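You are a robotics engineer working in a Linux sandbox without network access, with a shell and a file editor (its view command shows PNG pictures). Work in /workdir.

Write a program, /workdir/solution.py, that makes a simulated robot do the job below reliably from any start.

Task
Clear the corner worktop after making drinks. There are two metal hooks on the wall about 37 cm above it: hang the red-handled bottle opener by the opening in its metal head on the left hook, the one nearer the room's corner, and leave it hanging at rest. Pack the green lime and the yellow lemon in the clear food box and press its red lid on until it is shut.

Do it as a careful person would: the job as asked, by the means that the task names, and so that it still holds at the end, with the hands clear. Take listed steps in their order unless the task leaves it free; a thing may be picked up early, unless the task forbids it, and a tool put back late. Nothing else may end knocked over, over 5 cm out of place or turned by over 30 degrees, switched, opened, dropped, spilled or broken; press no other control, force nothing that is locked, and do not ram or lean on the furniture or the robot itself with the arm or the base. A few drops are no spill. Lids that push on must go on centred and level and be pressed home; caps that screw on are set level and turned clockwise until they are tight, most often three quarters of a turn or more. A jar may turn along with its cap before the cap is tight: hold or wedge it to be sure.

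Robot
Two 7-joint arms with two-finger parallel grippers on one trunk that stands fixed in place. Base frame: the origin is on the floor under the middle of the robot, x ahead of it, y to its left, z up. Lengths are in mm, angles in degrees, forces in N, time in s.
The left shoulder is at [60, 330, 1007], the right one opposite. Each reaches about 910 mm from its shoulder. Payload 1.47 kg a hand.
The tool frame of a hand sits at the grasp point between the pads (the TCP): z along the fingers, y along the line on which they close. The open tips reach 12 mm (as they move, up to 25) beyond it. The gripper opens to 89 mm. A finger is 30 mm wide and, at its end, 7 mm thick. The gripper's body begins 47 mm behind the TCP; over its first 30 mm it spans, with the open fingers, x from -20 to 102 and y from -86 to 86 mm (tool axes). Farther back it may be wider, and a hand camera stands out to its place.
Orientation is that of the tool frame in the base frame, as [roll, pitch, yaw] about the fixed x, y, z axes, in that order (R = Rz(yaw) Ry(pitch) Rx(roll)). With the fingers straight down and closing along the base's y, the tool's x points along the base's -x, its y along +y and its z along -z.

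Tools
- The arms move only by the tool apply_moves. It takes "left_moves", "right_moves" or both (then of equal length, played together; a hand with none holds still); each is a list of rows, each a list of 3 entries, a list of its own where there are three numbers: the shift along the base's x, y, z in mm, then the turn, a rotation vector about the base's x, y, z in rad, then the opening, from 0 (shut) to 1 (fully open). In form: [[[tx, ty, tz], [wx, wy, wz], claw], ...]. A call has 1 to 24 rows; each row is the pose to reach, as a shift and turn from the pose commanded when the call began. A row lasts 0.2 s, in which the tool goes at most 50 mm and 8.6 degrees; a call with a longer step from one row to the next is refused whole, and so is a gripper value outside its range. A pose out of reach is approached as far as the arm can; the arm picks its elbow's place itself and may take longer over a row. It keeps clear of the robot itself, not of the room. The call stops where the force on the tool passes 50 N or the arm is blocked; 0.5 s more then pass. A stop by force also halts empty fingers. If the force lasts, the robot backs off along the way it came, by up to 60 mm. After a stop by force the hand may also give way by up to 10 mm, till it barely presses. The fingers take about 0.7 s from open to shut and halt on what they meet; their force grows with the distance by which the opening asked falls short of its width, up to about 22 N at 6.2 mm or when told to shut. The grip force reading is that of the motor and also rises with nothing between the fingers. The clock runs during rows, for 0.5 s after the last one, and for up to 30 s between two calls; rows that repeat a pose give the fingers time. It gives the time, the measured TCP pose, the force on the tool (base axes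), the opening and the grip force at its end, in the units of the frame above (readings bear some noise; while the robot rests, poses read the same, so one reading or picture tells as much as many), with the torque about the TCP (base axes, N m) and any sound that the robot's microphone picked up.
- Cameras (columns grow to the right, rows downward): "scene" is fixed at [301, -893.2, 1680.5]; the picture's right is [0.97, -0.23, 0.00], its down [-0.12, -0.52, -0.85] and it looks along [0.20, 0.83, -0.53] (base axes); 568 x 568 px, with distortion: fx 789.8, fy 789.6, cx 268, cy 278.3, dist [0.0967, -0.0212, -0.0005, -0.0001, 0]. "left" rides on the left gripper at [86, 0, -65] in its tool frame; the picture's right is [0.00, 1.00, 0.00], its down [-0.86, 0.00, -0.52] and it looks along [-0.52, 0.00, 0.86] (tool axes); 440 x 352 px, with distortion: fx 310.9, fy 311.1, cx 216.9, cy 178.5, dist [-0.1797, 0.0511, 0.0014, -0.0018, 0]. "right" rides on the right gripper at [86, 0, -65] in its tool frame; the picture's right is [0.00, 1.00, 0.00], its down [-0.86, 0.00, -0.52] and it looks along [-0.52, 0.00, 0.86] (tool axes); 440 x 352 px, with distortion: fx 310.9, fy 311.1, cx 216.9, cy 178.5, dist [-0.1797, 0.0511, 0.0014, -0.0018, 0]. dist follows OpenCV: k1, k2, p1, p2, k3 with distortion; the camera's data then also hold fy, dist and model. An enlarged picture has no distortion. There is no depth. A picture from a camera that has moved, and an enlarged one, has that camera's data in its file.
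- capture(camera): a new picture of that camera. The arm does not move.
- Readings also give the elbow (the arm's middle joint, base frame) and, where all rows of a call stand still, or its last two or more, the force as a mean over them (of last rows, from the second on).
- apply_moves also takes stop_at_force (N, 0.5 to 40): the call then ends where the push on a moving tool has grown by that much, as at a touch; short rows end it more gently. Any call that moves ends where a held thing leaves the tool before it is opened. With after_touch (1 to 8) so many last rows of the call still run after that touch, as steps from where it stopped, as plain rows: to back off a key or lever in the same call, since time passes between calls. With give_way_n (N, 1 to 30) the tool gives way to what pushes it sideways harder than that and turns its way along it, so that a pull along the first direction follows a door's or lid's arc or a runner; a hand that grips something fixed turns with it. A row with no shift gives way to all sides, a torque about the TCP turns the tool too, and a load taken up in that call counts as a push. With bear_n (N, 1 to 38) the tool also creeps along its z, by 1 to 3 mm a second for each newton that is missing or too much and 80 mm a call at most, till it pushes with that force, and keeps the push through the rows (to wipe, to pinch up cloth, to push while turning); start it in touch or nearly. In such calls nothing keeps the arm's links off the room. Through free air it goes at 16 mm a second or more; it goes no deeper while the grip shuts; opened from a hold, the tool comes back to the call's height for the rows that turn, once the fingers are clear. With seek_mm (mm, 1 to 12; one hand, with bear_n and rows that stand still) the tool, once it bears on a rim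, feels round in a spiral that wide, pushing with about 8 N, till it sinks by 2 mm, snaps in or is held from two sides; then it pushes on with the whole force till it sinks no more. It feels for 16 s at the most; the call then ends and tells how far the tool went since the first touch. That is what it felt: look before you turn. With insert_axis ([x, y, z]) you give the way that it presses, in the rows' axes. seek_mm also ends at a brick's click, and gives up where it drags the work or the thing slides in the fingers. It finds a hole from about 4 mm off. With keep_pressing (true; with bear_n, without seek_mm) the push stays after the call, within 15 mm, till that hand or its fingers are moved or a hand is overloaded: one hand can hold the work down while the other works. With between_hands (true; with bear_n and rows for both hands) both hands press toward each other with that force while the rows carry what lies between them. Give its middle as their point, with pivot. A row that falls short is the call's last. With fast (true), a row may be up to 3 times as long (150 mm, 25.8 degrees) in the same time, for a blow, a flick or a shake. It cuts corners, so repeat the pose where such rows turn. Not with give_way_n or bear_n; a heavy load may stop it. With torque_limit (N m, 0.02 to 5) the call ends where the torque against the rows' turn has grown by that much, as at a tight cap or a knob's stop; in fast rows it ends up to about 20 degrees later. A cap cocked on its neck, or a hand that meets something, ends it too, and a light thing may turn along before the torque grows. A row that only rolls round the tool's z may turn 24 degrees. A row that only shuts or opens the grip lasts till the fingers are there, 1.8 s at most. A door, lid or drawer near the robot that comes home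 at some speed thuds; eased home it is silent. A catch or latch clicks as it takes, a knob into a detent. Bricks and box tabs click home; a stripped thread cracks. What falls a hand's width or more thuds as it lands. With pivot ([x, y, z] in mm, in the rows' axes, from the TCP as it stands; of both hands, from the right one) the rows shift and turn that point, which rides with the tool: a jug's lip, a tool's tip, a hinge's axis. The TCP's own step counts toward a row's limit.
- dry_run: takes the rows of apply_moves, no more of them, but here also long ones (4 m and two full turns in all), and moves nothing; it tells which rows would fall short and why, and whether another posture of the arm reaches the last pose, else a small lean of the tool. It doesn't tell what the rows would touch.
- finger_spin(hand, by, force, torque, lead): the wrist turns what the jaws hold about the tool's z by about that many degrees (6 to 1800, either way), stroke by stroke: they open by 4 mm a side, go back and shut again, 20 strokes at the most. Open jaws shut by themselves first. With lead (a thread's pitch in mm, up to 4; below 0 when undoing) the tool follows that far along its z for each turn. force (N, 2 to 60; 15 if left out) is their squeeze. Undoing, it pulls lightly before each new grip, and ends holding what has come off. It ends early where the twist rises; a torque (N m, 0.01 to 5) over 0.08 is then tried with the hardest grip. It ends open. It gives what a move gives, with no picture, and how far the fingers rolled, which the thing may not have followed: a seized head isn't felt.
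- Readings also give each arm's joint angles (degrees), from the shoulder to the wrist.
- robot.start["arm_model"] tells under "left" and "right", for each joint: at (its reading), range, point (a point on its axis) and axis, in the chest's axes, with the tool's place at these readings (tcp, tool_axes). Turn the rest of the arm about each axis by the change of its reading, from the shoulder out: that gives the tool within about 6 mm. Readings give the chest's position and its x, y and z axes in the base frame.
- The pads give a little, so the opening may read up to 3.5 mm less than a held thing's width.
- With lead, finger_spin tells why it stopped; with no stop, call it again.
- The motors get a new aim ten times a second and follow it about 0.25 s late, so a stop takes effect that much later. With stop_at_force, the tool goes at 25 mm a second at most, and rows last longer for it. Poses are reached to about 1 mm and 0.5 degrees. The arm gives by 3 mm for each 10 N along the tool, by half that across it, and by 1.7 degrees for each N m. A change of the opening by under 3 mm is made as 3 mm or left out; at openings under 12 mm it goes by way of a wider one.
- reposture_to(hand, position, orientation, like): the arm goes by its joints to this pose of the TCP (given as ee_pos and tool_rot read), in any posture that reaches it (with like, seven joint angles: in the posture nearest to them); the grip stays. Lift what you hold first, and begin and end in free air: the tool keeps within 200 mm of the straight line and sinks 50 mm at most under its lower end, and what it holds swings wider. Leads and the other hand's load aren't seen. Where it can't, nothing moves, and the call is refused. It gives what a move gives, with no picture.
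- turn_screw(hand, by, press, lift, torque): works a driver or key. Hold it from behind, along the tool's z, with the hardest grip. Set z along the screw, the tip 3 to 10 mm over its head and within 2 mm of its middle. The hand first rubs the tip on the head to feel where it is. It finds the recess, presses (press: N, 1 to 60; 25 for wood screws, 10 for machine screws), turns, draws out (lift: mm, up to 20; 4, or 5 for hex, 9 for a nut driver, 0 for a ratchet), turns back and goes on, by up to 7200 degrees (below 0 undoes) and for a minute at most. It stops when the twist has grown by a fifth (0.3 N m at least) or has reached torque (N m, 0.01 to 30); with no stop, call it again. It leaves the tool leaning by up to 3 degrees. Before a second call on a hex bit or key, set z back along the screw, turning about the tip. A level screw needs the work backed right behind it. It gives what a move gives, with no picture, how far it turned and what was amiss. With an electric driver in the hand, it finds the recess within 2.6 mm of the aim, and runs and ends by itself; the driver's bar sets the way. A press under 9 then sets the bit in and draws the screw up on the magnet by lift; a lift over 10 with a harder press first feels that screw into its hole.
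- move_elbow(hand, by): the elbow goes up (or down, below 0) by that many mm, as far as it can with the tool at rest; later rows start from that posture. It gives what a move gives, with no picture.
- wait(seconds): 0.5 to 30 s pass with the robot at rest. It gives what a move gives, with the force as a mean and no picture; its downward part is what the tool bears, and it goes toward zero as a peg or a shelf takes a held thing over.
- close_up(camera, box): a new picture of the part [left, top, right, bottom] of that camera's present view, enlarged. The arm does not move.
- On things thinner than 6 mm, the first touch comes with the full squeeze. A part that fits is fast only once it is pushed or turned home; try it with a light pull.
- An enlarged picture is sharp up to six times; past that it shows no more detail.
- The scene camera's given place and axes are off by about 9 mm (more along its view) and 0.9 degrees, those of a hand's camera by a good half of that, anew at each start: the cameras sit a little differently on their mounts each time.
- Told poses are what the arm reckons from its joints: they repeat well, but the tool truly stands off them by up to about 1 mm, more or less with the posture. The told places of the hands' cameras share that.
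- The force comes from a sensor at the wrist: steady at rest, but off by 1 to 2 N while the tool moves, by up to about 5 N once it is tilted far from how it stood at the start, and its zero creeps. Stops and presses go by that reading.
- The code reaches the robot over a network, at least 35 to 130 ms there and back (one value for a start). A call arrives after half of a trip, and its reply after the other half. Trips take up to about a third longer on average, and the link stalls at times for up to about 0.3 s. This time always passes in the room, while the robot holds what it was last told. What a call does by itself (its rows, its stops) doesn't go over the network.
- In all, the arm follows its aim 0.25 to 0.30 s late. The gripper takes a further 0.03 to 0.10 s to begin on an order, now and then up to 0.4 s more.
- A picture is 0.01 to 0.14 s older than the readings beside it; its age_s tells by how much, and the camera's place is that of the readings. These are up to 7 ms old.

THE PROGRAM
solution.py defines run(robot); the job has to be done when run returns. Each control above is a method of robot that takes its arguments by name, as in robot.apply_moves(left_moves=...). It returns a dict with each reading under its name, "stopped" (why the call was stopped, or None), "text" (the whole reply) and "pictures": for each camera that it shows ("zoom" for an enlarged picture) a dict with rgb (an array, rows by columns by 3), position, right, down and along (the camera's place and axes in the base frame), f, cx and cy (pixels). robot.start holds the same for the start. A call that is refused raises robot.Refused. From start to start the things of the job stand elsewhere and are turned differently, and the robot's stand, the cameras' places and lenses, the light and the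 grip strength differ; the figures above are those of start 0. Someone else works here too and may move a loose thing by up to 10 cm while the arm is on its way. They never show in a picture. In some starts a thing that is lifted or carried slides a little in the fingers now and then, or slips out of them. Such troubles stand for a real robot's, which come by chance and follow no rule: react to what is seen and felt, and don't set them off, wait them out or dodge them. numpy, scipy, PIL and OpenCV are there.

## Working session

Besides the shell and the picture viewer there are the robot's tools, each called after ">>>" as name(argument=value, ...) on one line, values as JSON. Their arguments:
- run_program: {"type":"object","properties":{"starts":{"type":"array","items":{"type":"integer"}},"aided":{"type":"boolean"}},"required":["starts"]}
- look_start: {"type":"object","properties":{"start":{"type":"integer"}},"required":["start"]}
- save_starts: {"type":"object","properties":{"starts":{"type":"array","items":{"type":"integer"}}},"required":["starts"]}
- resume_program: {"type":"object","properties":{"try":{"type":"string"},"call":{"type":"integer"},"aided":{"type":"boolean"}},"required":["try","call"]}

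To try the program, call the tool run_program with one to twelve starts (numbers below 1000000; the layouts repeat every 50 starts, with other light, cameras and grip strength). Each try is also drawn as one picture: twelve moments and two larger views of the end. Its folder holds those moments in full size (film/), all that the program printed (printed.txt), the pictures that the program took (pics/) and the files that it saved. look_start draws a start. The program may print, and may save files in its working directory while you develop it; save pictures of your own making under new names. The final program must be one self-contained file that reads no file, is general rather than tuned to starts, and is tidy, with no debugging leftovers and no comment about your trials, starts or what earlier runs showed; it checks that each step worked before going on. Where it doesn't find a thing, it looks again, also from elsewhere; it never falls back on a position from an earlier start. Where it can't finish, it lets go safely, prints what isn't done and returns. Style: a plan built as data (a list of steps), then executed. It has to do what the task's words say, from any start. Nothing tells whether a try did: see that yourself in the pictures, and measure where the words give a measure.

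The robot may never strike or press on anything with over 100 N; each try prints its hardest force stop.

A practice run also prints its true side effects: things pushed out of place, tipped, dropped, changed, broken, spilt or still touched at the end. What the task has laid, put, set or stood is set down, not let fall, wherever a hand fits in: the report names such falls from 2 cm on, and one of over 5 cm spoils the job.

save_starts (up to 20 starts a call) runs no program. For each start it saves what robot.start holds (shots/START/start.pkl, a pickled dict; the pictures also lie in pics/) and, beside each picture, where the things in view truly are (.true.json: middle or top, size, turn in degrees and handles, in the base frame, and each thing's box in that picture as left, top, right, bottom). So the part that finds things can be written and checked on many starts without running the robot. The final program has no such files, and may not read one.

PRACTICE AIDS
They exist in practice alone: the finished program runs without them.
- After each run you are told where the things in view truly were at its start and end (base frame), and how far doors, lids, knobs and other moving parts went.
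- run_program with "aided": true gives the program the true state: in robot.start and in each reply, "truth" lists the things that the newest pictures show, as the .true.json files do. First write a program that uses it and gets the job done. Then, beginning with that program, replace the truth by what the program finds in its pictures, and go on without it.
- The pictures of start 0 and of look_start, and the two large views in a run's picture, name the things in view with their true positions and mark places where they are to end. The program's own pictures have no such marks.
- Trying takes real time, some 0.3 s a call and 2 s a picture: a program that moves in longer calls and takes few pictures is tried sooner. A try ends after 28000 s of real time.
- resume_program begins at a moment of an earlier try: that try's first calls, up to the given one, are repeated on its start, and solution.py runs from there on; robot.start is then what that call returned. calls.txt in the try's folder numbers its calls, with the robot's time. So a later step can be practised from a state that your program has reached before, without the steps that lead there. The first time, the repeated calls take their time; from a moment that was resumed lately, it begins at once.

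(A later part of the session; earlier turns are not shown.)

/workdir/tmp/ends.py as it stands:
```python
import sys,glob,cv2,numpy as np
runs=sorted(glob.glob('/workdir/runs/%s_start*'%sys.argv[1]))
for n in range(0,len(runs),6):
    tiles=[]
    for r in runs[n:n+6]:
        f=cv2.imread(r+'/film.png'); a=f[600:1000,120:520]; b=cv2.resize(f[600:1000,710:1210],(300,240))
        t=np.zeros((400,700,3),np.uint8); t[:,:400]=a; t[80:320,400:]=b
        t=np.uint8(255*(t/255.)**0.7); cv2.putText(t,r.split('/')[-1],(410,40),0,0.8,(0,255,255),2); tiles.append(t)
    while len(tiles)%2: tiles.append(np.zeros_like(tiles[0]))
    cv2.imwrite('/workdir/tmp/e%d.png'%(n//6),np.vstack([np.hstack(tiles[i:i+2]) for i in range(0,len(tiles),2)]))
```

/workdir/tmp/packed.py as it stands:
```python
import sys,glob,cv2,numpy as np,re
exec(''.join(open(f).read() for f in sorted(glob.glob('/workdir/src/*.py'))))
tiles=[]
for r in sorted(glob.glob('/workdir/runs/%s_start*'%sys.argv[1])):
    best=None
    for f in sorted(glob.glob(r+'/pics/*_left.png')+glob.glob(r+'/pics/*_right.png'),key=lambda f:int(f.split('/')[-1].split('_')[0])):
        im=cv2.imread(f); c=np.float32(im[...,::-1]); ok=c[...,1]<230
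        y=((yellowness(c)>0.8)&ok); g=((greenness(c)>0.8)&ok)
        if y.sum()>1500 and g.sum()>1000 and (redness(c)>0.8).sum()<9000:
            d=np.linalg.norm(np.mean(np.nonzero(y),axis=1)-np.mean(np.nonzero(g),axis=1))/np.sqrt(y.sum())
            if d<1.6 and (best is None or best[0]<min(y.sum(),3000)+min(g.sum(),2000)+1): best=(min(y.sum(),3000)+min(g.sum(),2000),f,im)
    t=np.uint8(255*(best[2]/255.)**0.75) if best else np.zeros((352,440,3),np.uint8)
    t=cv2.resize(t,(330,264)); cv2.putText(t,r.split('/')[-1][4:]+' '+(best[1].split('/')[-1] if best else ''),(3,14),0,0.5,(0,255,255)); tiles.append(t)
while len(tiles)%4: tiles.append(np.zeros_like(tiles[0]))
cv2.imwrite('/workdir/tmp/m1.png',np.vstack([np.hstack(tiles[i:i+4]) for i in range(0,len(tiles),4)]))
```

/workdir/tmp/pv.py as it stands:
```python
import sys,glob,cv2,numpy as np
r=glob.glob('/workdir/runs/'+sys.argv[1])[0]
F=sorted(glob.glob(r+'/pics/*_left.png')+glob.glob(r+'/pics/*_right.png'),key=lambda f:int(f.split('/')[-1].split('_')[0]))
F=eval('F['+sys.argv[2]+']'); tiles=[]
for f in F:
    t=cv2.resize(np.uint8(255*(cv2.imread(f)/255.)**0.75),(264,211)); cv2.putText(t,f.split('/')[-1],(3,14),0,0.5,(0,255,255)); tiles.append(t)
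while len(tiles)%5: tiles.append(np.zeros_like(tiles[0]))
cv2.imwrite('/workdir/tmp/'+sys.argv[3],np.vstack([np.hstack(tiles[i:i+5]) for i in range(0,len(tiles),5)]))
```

View /workdir/tmp/m3.png

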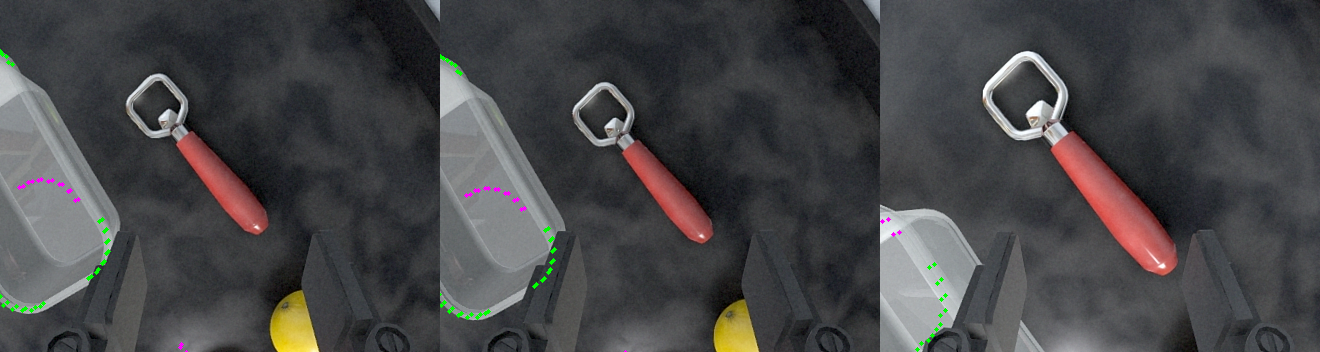

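View /workdir/tmp/e0.png

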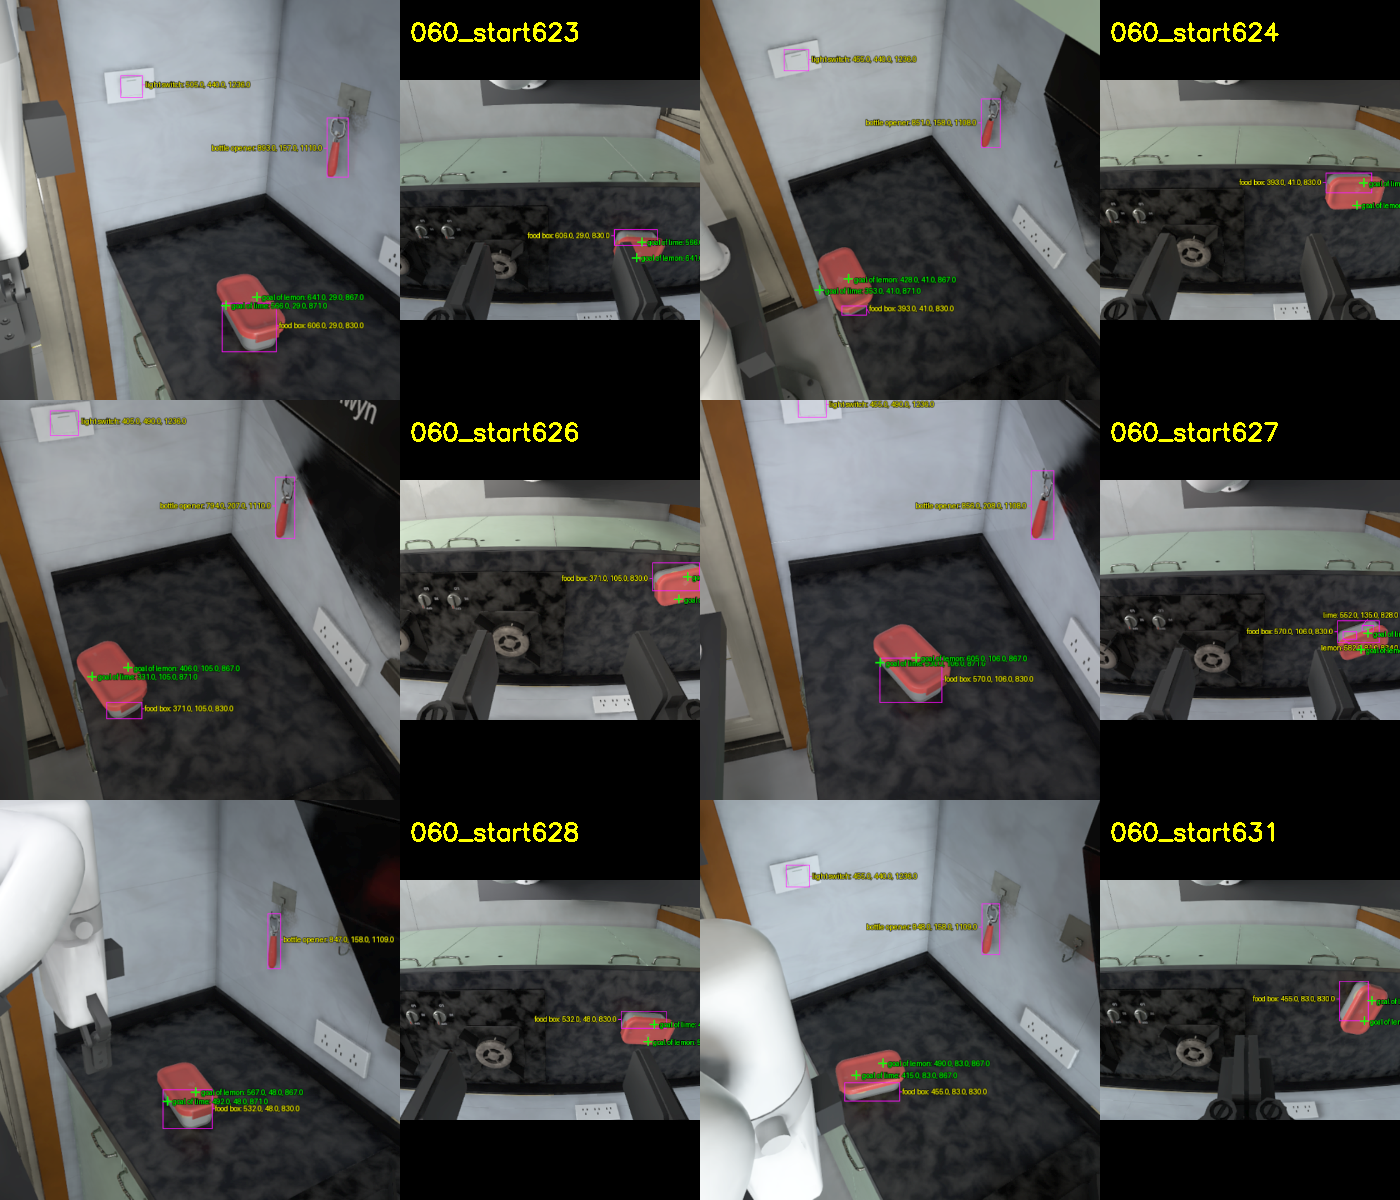

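View /workdir/tmp/e1.png

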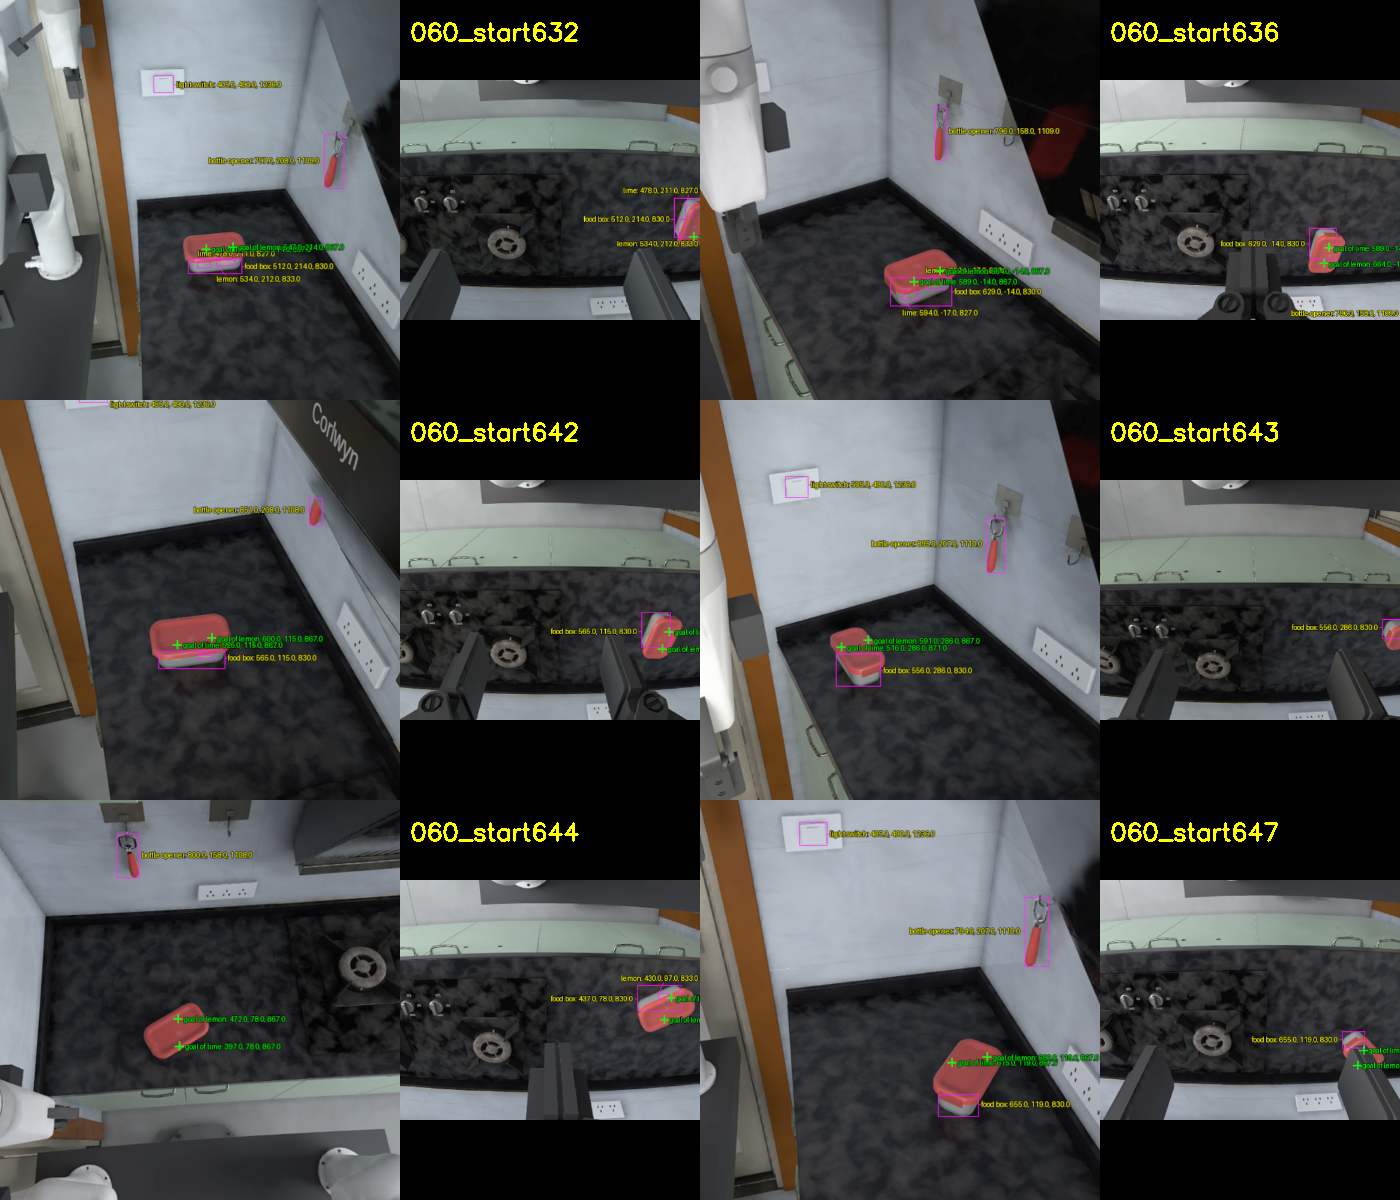

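View /workdir/tmp/m1.png

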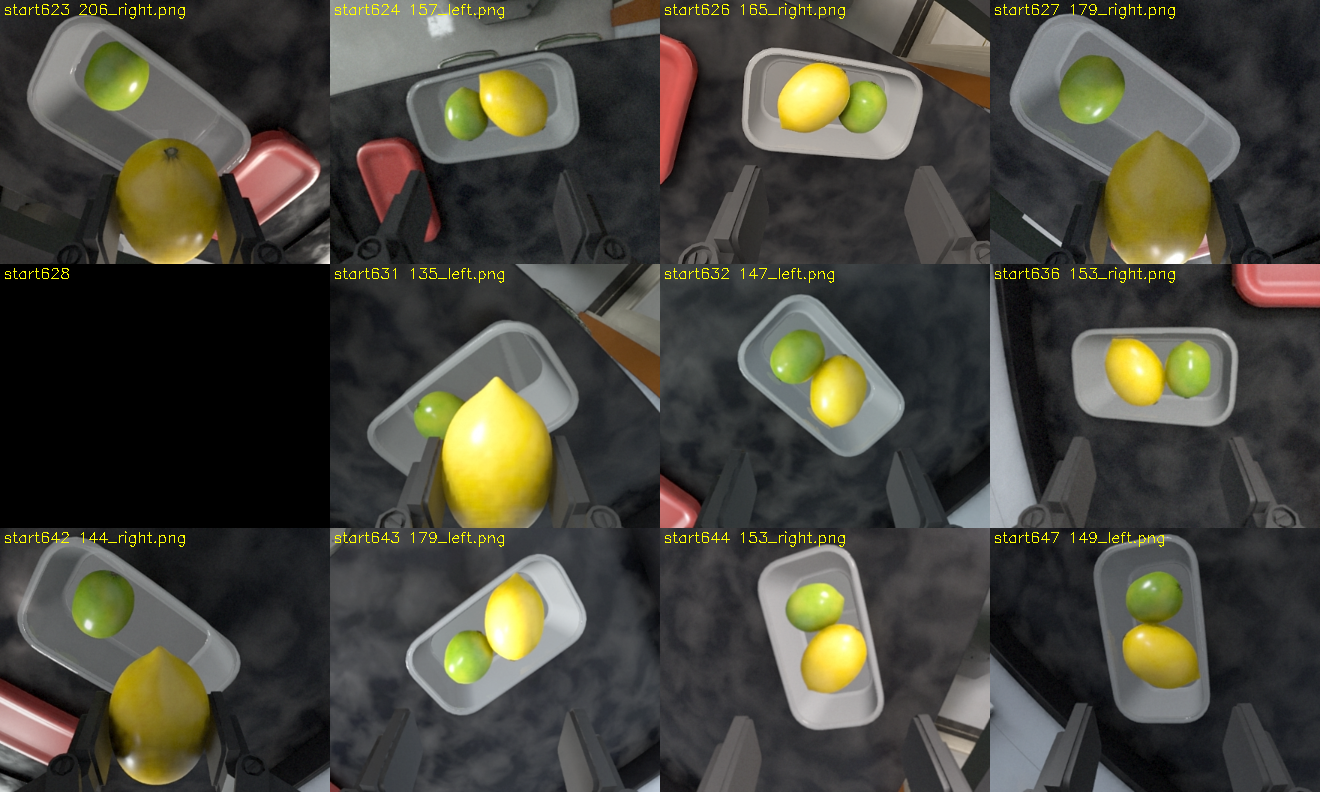

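>>> run_program(starts=[748,749,707,714,716,718,720,730,734,739,740,745])

```text
start 748: the program ran to its end; ended at 381 s after 200 calls; force stops 0; side effects: none; picture: runs/061_start748/film.png
truly, at the start (base frame, mm): bottle opener middle [661.0, 371.0, 812.0], turned -178.0 degrees; left corner hook top [853.0, 158.0, 1172.0], turned -90.0 degrees; lime middle [451.0, 229.0, 823.0], turned -97.0 degrees; food box middle [461.0, -19.0, 830.0], turned -178.0 degrees; lemon middle [813.0, 3.0, 828.0], turned -91.0 degrees
truly, at the end (base frame, mm): bottle opener middle [851.0, 159.0, 1108.0], turned 105.0 degrees; left corner hook top [853.0, 158.0, 1172.0], turned -90.0 degrees; food box middle [461.0, -20.0, 830.0], turned -178.0 degrees; light switch middle [455.0, 440.0, 1236.0], turned to 6.0 degrees (shut -6.0, open 6.0)
truly, parts that move: left pan cupboard door turns from 0 (shut) to 88 (open) degrees: 0 at the start, 0 to 0 on the way, 0 at the end; light switch turns from -6 (shut) to 6 (open) degrees: 6 at the start, 6 to 6 on the way, 6 at the end

start 749: the program ran to its end; ended at 313 s after 172 calls; force stops 0; side effects: none; picture: runs/061_start749/film.png
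truly, at the start (base frame, mm): bottle opener middle [692.0, 270.0, 812.0], turned 66.0 degrees; left corner hook top [853.0, 158.0, 1172.0], turned -90.0 degrees; lime middle [460.0, 149.0, 823.0], turned -87.0 degrees; food box middle [655.0, 21.0, 830.0], turned 13.0 degrees; lemon middle [642.0, 152.0, 828.0], turned 177.0 degrees; lid middle [509.0, -130.0, 813.0], turned 0.0 degrees
truly, at the end (base frame, mm): bottle opener middle [846.0, 157.0, 1110.0], turned 174.0 degrees; left corner hook top [853.0, 158.0, 1172.0], turned -90.0 degrees; food box middle [658.0, 18.0, 830.0], turned 12.0 degrees; light switch middle [455.0, 440.0, 1236.0], turned to 6.0 degrees (shut -6.0, open 6.0)
truly, parts that move: left pan cupboard door turns from 0 (shut) to 88 (open) degrees: 0 at the start, 0 to 0 on the way, 0 at the end; right pan cupboard door turns from 0 (shut) to 100 (open) degrees: 0 at the start, 0 to 0 on the way, 0 at the end; light switch turns from -6 (shut) to 6 (open) degrees: 6 at the start, 6 to 6 on the way, 6 at the end

start 707: the program ran to its end; ended at 413 s after 220 calls; force stops 0; side effects: none; picture: runs/061_start707/film.png
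truly, at the start (base frame, mm): bottle opener middle [848.0, 226.0, 812.0], turned -63.0 degrees; left corner hook top [903.0, 158.0, 1172.0], turned -90.0 degrees; lime middle [657.0, 216.0, 823.0], turned 96.0 degrees; food box middle [485.0, 17.0, 830.0], turned 4.0 degrees; lemon middle [765.0, -81.0, 828.0], turned 178.0 degrees; light switch middle [505.0, 440.0, 1236.0], turned to 6.0 degrees (shut -6.0, open 6.0)
truly, at the end (base frame, mm): bottle opener middle [896.0, 156.0, 1110.0], turned -138.0 degrees; left corner hook top [903.0, 158.0, 1172.0], turned -90.0 degrees; lime middle [518.0, 13.0, 827.0], turned 101.0 degrees; food box middle [485.0, 15.0, 830.0], turned 4.0 degrees; lemon middle [459.0, 14.0, 832.0], turned -45.0 degrees; light switch middle [505.0, 440.0, 1236.0], turned to 6.0 degrees (shut -6.0, open 6.0)
truly, parts that move: light switch turns from -6 (shut) to 6 (open) degrees: 6 at the start, 6 to 6 on the way, 6 at the end; left pan cupboard door turns from 0 (shut) to 88 (open) degrees: 0 at the start, 0 to 0 on the way, 0 at the end

start 714: the program ran to its end; ended at 348 s after 198 calls; force stops 0; side effects: none; picture: runs/061_start714/film.png
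truly, at the start (base frame, mm): bottle opener middle [732.0, -4.0, 812.0], turned 112.0 degrees; left corner hook top [803.0, 158.0, 1172.0], turned -90.0 degrees; lime middle [387.0, 262.0, 823.0], turned 6.0 degrees; food box middle [447.0, 65.0, 830.0], turned 135.0 degrees; lemon middle [593.0, -32.0, 828.0], turned -90.0 degrees; lid middle [459.0, -130.0, 813.0], turned 0.0 degrees
truly, at the end (base frame, mm): bottle opener middle [793.0, 157.0, 1110.0], turned -172.0 degrees; left corner hook top [803.0, 158.0, 1172.0], turned -90.0 degrees; food box middle [447.0, 62.0, 830.0], turned 136.0 degrees; lemon middle [432.0, 80.0, 832.0], turned -94.0 degrees; light switch middle [405.0, 440.0, 1236.0], turned to 6.0 degrees (shut -6.0, open 6.0)
truly, parts that move: left pan cupboard door turns from 0 (shut) to 88 (open) degrees: 0 at the start, 0 to 0 on the way, 0 at the end; light switch turns from -6 (shut) to 6 (open) degrees: 6 at the start, 6 to 6 on the way, 6 at the end

start 716: the program ran to its end; ended at 426 s after 228 calls; force stops 0; side effects: none; picture: runs/061_start716/film.png
truly, at the start (base frame, mm): bottle opener middle [489.0, 502.0, 812.0], turned 179.0 degrees; lime middle [390.0, 268.0, 823.0], turned 90.0 degrees; food box middle [305.0, 206.0, 830.0], turned 92.0 degrees; lemon middle [682.0, 236.0, 828.0], turned -5.0 degrees; light switch middle [355.0, 540.0, 1236.0], turned to 6.0 degrees (shut -6.0, open 6.0); lid middle [409.0, -30.0, 813.0], turned 0.0 degrees
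truly, at the end (base frame, mm): bottle opener middle [751.0, 257.0, 1108.0], turned -150.0 degrees; left corner hook top [753.0, 258.0, 1172.0], turned -90.0 degrees; food box middle [302.0, 206.0, 830.0], turned 92.0 degrees; light switch middle [355.0, 540.0, 1236.0], turned to 6.0 degrees (shut -6.0, open 6.0)
truly, parts that move: light switch turns from -6 (shut) to 6 (open) degrees: 6 at the start, 6 to 6 on the way, 6 at the end
Setback: the lid slipped out of the hand.

start 718: the program ran to its end; ended at 314 s after 166 calls; force stops 0; side effects: none; picture: runs/061_start718/film.png
truly, at the start (base frame, mm): bottle opener middle [518.0, 436.0, 812.0], turned -162.0 degrees; lime middle [370.0, 373.0, 823.0], turned 5.0 degrees; food box middle [386.0, 63.0, 830.0], turned 173.0 degrees; lemon middle [671.0, 39.0, 828.0], turned -2.0 degrees; light switch middle [405.0, 490.0, 1236.0], turned to 6.0 degrees (shut -6.0, open 6.0)
truly, at the end (base frame, mm): bottle opener middle [801.0, 207.0, 1108.0], turned 180.0 degrees; lime middle [417.0, 61.0, 827.0], turned -100.0 degrees; food box middle [387.0, 62.0, 830.0], turned 173.0 degrees; lemon middle [357.0, 67.0, 833.0], turned -135.0 degrees; light switch middle [405.0, 490.0, 1236.0], turned to 6.0 degrees (shut -6.0, open 6.0)
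truly, parts that move: light switch turns from -6 (shut) to 6 (open) degrees: 6 at the start, 6 to 6 on the way, 6 at the end; left pan cupboard door turns from 0 (shut) to 88 (open) degrees: 0 at the start, 0 to 0 on the way, 0 at the end

start 720: the program ran to its end; ended at 411 s after 226 calls; force stops 0; side effects: none; picture: runs/061_start720/film.png
truly, at the start (base frame, mm): bottle opener middle [709.0, 70.0, 812.0], turned 6.0 degrees; left corner hook top [853.0, 158.0, 1172.0], turned -90.0 degrees; lime middle [527.0, 352.0, 823.0], turned -175.0 degrees; food box middle [454.0, 86.0, 830.0], turned 32.0 degrees; lemon middle [786.0, 153.0, 828.0], turned 89.0 degrees
truly, at the end (base frame, mm): bottle opener middle [844.0, 157.0, 1110.0], turned -162.0 degrees; left corner hook top [853.0, 158.0, 1172.0], turned -90.0 degrees; lime middle [489.0, 107.0, 827.0], turned -53.0 degrees; food box middle [454.0, 89.0, 830.0], turned 32.0 degrees; lemon middle [440.0, 78.0, 832.0], turned 88.0 degrees; light switch middle [455.0, 440.0, 1236.0], turned to 6.0 degrees (shut -6.0, open 6.0)
truly, parts that move: right pan cupboard door turns from 0 (shut) to 100 (open) degrees: 0 at the start, 0 to 0 on the way, 0 at the end; light switch turns from -6 (shut) to 6 (open) degrees: 6 at the start, 6 to 6 on the way, 6 at the end
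Setback: the lid slipped out of the hand.
Setback: the fingers did not catch the lid.

start 730: the program ran to its end; ended at 334 s after 182 calls; force stops 0; side effects: none; picture: runs/061_start730/film.png
truly, at the start (base frame, mm): bottle opener middle [538.0, 502.0, 812.0], turned -10.0 degrees; lime middle [270.0, 417.0, 823.0], turned 174.0 degrees; food box middle [341.0, 153.0, 830.0], turned -60.0 degrees; lemon middle [533.0, 145.0, 828.0], turned -179.0 degrees; lid middle [409.0, -30.0, 813.0], turned 0.0 degrees
truly, at the end (base frame, mm): food box middle [340.0, 149.0, 830.0], turned -59.0 degrees; lemon middle [325.0, 176.0, 833.0], turned 176.0 degrees; light switch middle [355.0, 540.0, 1236.0], turned to 6.0 degrees (shut -6.0, open 6.0)
truly, parts that move: left pan cupboard door turns from 0 (shut) to 88 (open) degrees: 0 at the start, 0 to 0 on the way, 0 at the end; light switch turns from -6 (shut) to 6 (open) degrees: 6 at the start, 6 to 6 on the way, 6 at the end

start 734: the program ran to its end; ended at 493 s after 284 calls; force stops 0; side effects: food box/cap on the floor; picture: runs/061_start734/film.png
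truly, at the start (base frame, mm): bottle opener middle [768.0, 361.0, 812.0], turned 60.0 degrees; left corner hook top [853.0, 158.0, 1172.0], turned -90.0 degrees; lime middle [389.0, 308.0, 823.0], turned -176.0 degrees; food box middle [555.0, 153.0, 830.0], turned -72.0 degrees; lemon middle [639.0, -68.0, 828.0], turned -93.0 degrees; light switch middle [455.0, 440.0, 1236.0], turned to 6.0 degrees (shut -6.0, open 6.0)
truly, at the end (base frame, mm): bottle opener middle [855.0, 159.0, 1109.0], turned 18.0 degrees; left corner hook top [853.0, 158.0, 1172.0], turned -90.0 degrees; lime middle [562.0, 126.0, 827.0], turned 24.0 degrees; food box middle [549.0, 154.0, 830.0], turned -76.0 degrees; lemon middle [541.0, 174.0, 832.0], turned 64.0 degrees; light switch middle [455.0, 440.0, 1236.0], turned to 6.0 degrees (shut -6.0, open 6.0)
truly, parts that move: light switch turns from -6 (shut) to 6 (open) degrees: 6 at the start, 6 to 6 on the way, 6 at the end; left pan cupboard door turns from 0 (shut) to 88 (open) degrees: 0 at the start, 0 to 0 on the way, 0 at the end
Setback: the bottle opener slipped out of the hand.
Setback: the lid slipped out of the hand.
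Setback: the lid is nowhere to be seen.
Setback: the lid is nowhere to be seen.
Setback: the lid is nowhere to be seen.
Setback: the lid is nowhere to be seen.
Setback: the lid is nowhere to be seen.
Setback: the lid is nowhere to be seen.
Setback: the lid is nowhere to be seen.
Setback: the lid is nowhere to be seen.
Not done: put the lid on.
Not done: press the lid shut.
Not done: put the food box back.
Not done: leave the lid shut.

start 739: the program ran to its end; ended at 434 s after 228 calls; force stops 0; side effects: none; picture: runs/061_start739/film.png
truly, at the start (base frame, mm): bottle opener middle [818.0, -122.0, 812.0], turned 115.0 degrees; left corner hook top [857.0, -491.0, 1172.0], turned -135.0 degrees; lime middle [873.0, -234.0, 823.0], turned 138.0 degrees; food box middle [602.0, -143.0, 830.0], turned -23.0 degrees; lemon middle [642.0, -397.0, 828.0], turned -132.0 degrees
truly, at the end (base frame, mm): bottle opener middle [854.0, -490.0, 1108.0], turned 142.0 degrees; left corner hook top [857.0, -491.0, 1172.0], turned -135.0 degrees; lime middle [603.0, -168.0, 827.0], turned -144.0 degrees; food box middle [577.0, -146.0, 830.0], turned -30.0 degrees; lemon middle [555.0, -135.0, 833.0], turned 23.0 degrees; right sliding door middle [432.0, 473.0, 969.0], slid to 0.0 (shut 0.0, open 560.0)
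truly, parts that move: light switch turns from -6 (shut) to 6 (open) degrees: 6 at the start, 6 to 6 on the way, 6 at the end; right sliding door slides from 0 (shut) to 560 (open) mm: 0 at the start, 0 to 0 on the way, 0 at the end; left pan cupboard door turns from 0 (shut) to 88 (open) degrees: 0 at the start, 0 to 0 on the way, 0 at the end
Setback: the fingers did not catch the bottle opener.

start 740: the program ran to its end; ended at 306 s after 160 calls; force stops 0; side effects: none; picture: runs/061_start740/film.png
truly, at the start (base frame, mm): bottle opener middle [792.0, 262.0, 812.0], turned 36.0 degrees; left corner hook top [853.0, 208.0, 1172.0], turned -90.0 degrees; lime middle [416.0, 432.0, 823.0], turned 95.0 degrees; food box middle [514.0, 195.0, 830.0], turned 138.0 degrees; lemon middle [710.0, 50.0, 828.0], turned 0.0 degrees; light switch middle [455.0, 490.0, 1236.0], turned to 6.0 degrees (shut -6.0, open 6.0)
truly, at the end (base frame, mm): bottle opener middle [846.0, 207.0, 1109.0], turned -172.0 degrees; left corner hook top [853.0, 208.0, 1172.0], turned -90.0 degrees; lime middle [481.0, 211.0, 827.0], turned 62.0 degrees; food box middle [510.0, 193.0, 830.0], turned 137.0 degrees; lemon middle [525.0, 172.0, 832.0], turned 3.0 degrees; light switch middle [455.0, 490.0, 1236.0], turned to 6.0 degrees (shut -6.0, open 6.0)
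truly, parts that move: light switch turns from -6 (shut) to 6 (open) degrees: 6 at the start, 6 to 6 on the way, 6 at the end; left pan cupboard door turns from 0 (shut) to 88 (open) degrees: 0 at the start, 0 to 0 on the way, 0 at the end

start 745: the program ran to its end; ended at 360 s after 201 calls; force stops 0; side effects: none; picture: runs/061_start745/film.png
truly, at the start (base frame, mm): bottle opener middle [746.0, 347.0, 812.0], turned -87.0 degrees; left corner hook top [803.0, 158.0, 1172.0], turned -90.0 degrees; lime middle [583.0, 180.0, 823.0], turned 90.0 degrees; food box middle [492.0, 63.0, 830.0], turned -158.0 degrees; lemon middle [712.0, -95.0, 828.0], turned -85.0 degrees
truly, at the end (base frame, mm): bottle opener middle [801.0, 158.0, 1108.0], turned 156.0 degrees; left corner hook top [803.0, 158.0, 1172.0], turned -90.0 degrees; lime middle [464.0, 46.0, 827.0], turned 119.0 degrees; food box middle [492.0, 62.0, 830.0], turned -157.0 degrees; lemon middle [516.0, 72.0, 833.0], turned -111.0 degrees
Setback: the bottle opener slipped out of the hand.
```

View /workdir/runs/061_start734/film.png

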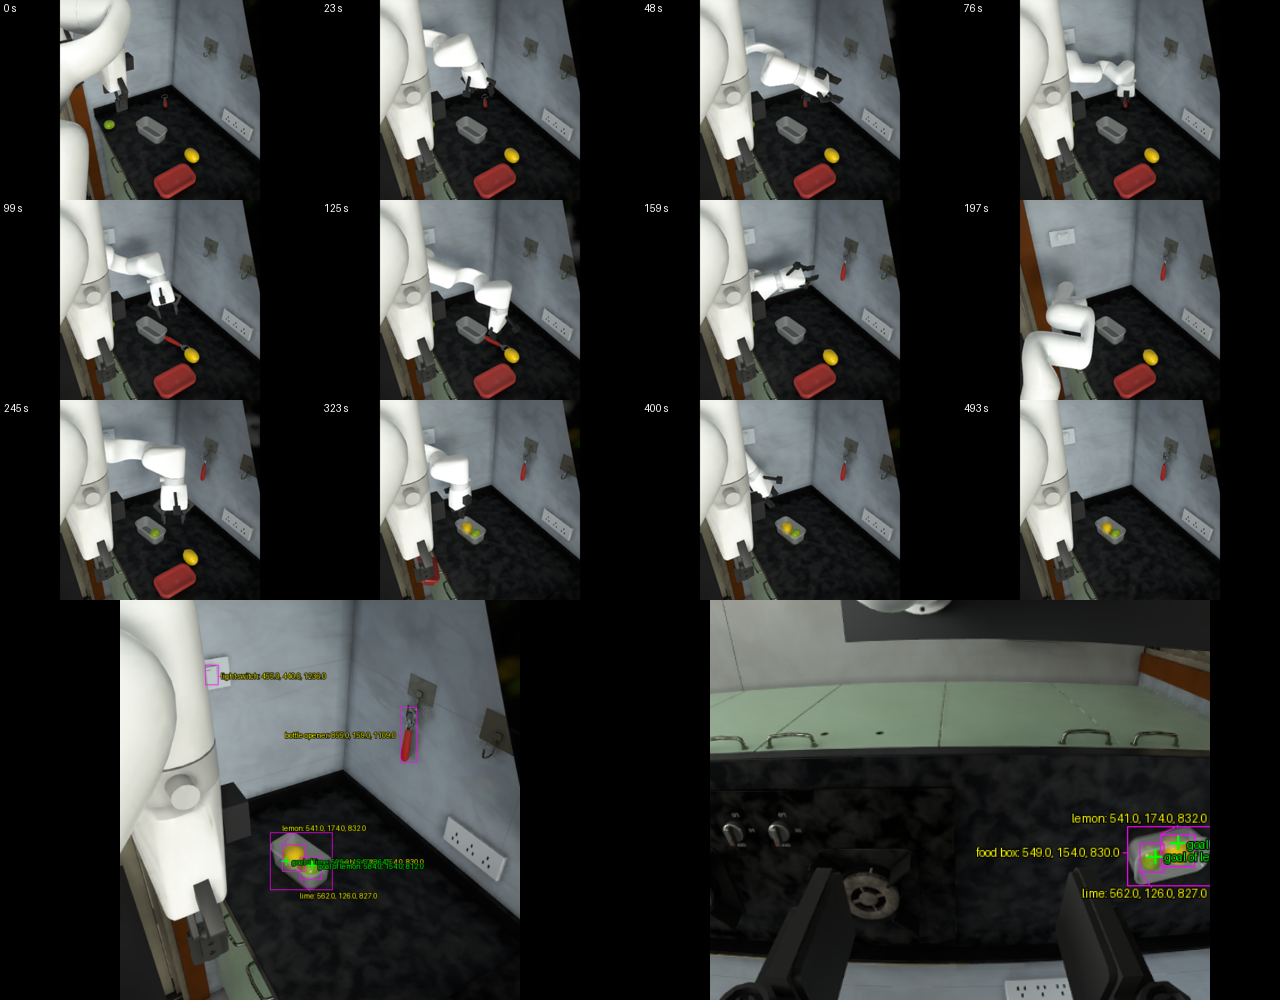

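```bash
cd /workdir/tmp; python pv.py 061_start734 18:43 m3.png; cd ../runs; sed -n '150,215p' 061_start734/calls.txt | sed 's/ s apply_moves/ m/; s/ s reposture_to/ r/; s/ s capture/ C/' | tr '\n' ';'
```

```text
150 270.0 m;151 272.4 m;152 274.7 m;153 275.2 C;154 276.9 m;155 277.4 C;156 278.6 m;157 284.1 m;158 284.9 m;159 286.4 m;160 288.4 m;161 290.5 m;162 292.4 m;163 293.8 m;164 294.4 C;165 296.7 m;166 299.4 m;167 302.1 m;168 302.6 C;169 306.4 m;170 306.9 C;171 308.2 m;172 312.7 m;173 313.8 m;174 314.9 m;175 316.5 m;176 318.0 m;177 320.5 m;178 322.7 m;179 324.5 m;180 326.3 m;181 326.9 C;182 328.7 m;183 329.2 C;184 331.6 m;185 332.1 C;186 335.1 m;187 337.6 m;188 340.1 m;189 340.6 C;190 343.5 m;191 345.8 m;192 348.0 m;193 348.6 C;194 350.8 r;195 352.2 r;196 352.7 C;197 355.8 m;198 358.2 m;199 358.8 C;200 361.5 r;201 363.1 r;202 365.4 r;203 366.9 r;204 368.3 r;205 368.9 C;206 371.9 r;207 373.6 r;208 375.3 r;209 376.9 r;210 378.6 r;211 379.2 C;212 382.4 m;213 384.3 m;214 384.8 C;215 386.7 m;
```

```bash
cd /workdir; cmp solution.py old/final_2.py && echo same; wc -l solution.py; ls src; cd tmp; export OMP_NUM_THREADS=1; python ends.py 061; python packed.py 061
```

```text
same
2153 solution.py
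00_head.py
10_arm.py
20_room.py
30_plan.py
40_drive.py
50_vision.py
55_shapes.py
60_find.py
65_cell.py
70_handle.py
80_steps.py
```

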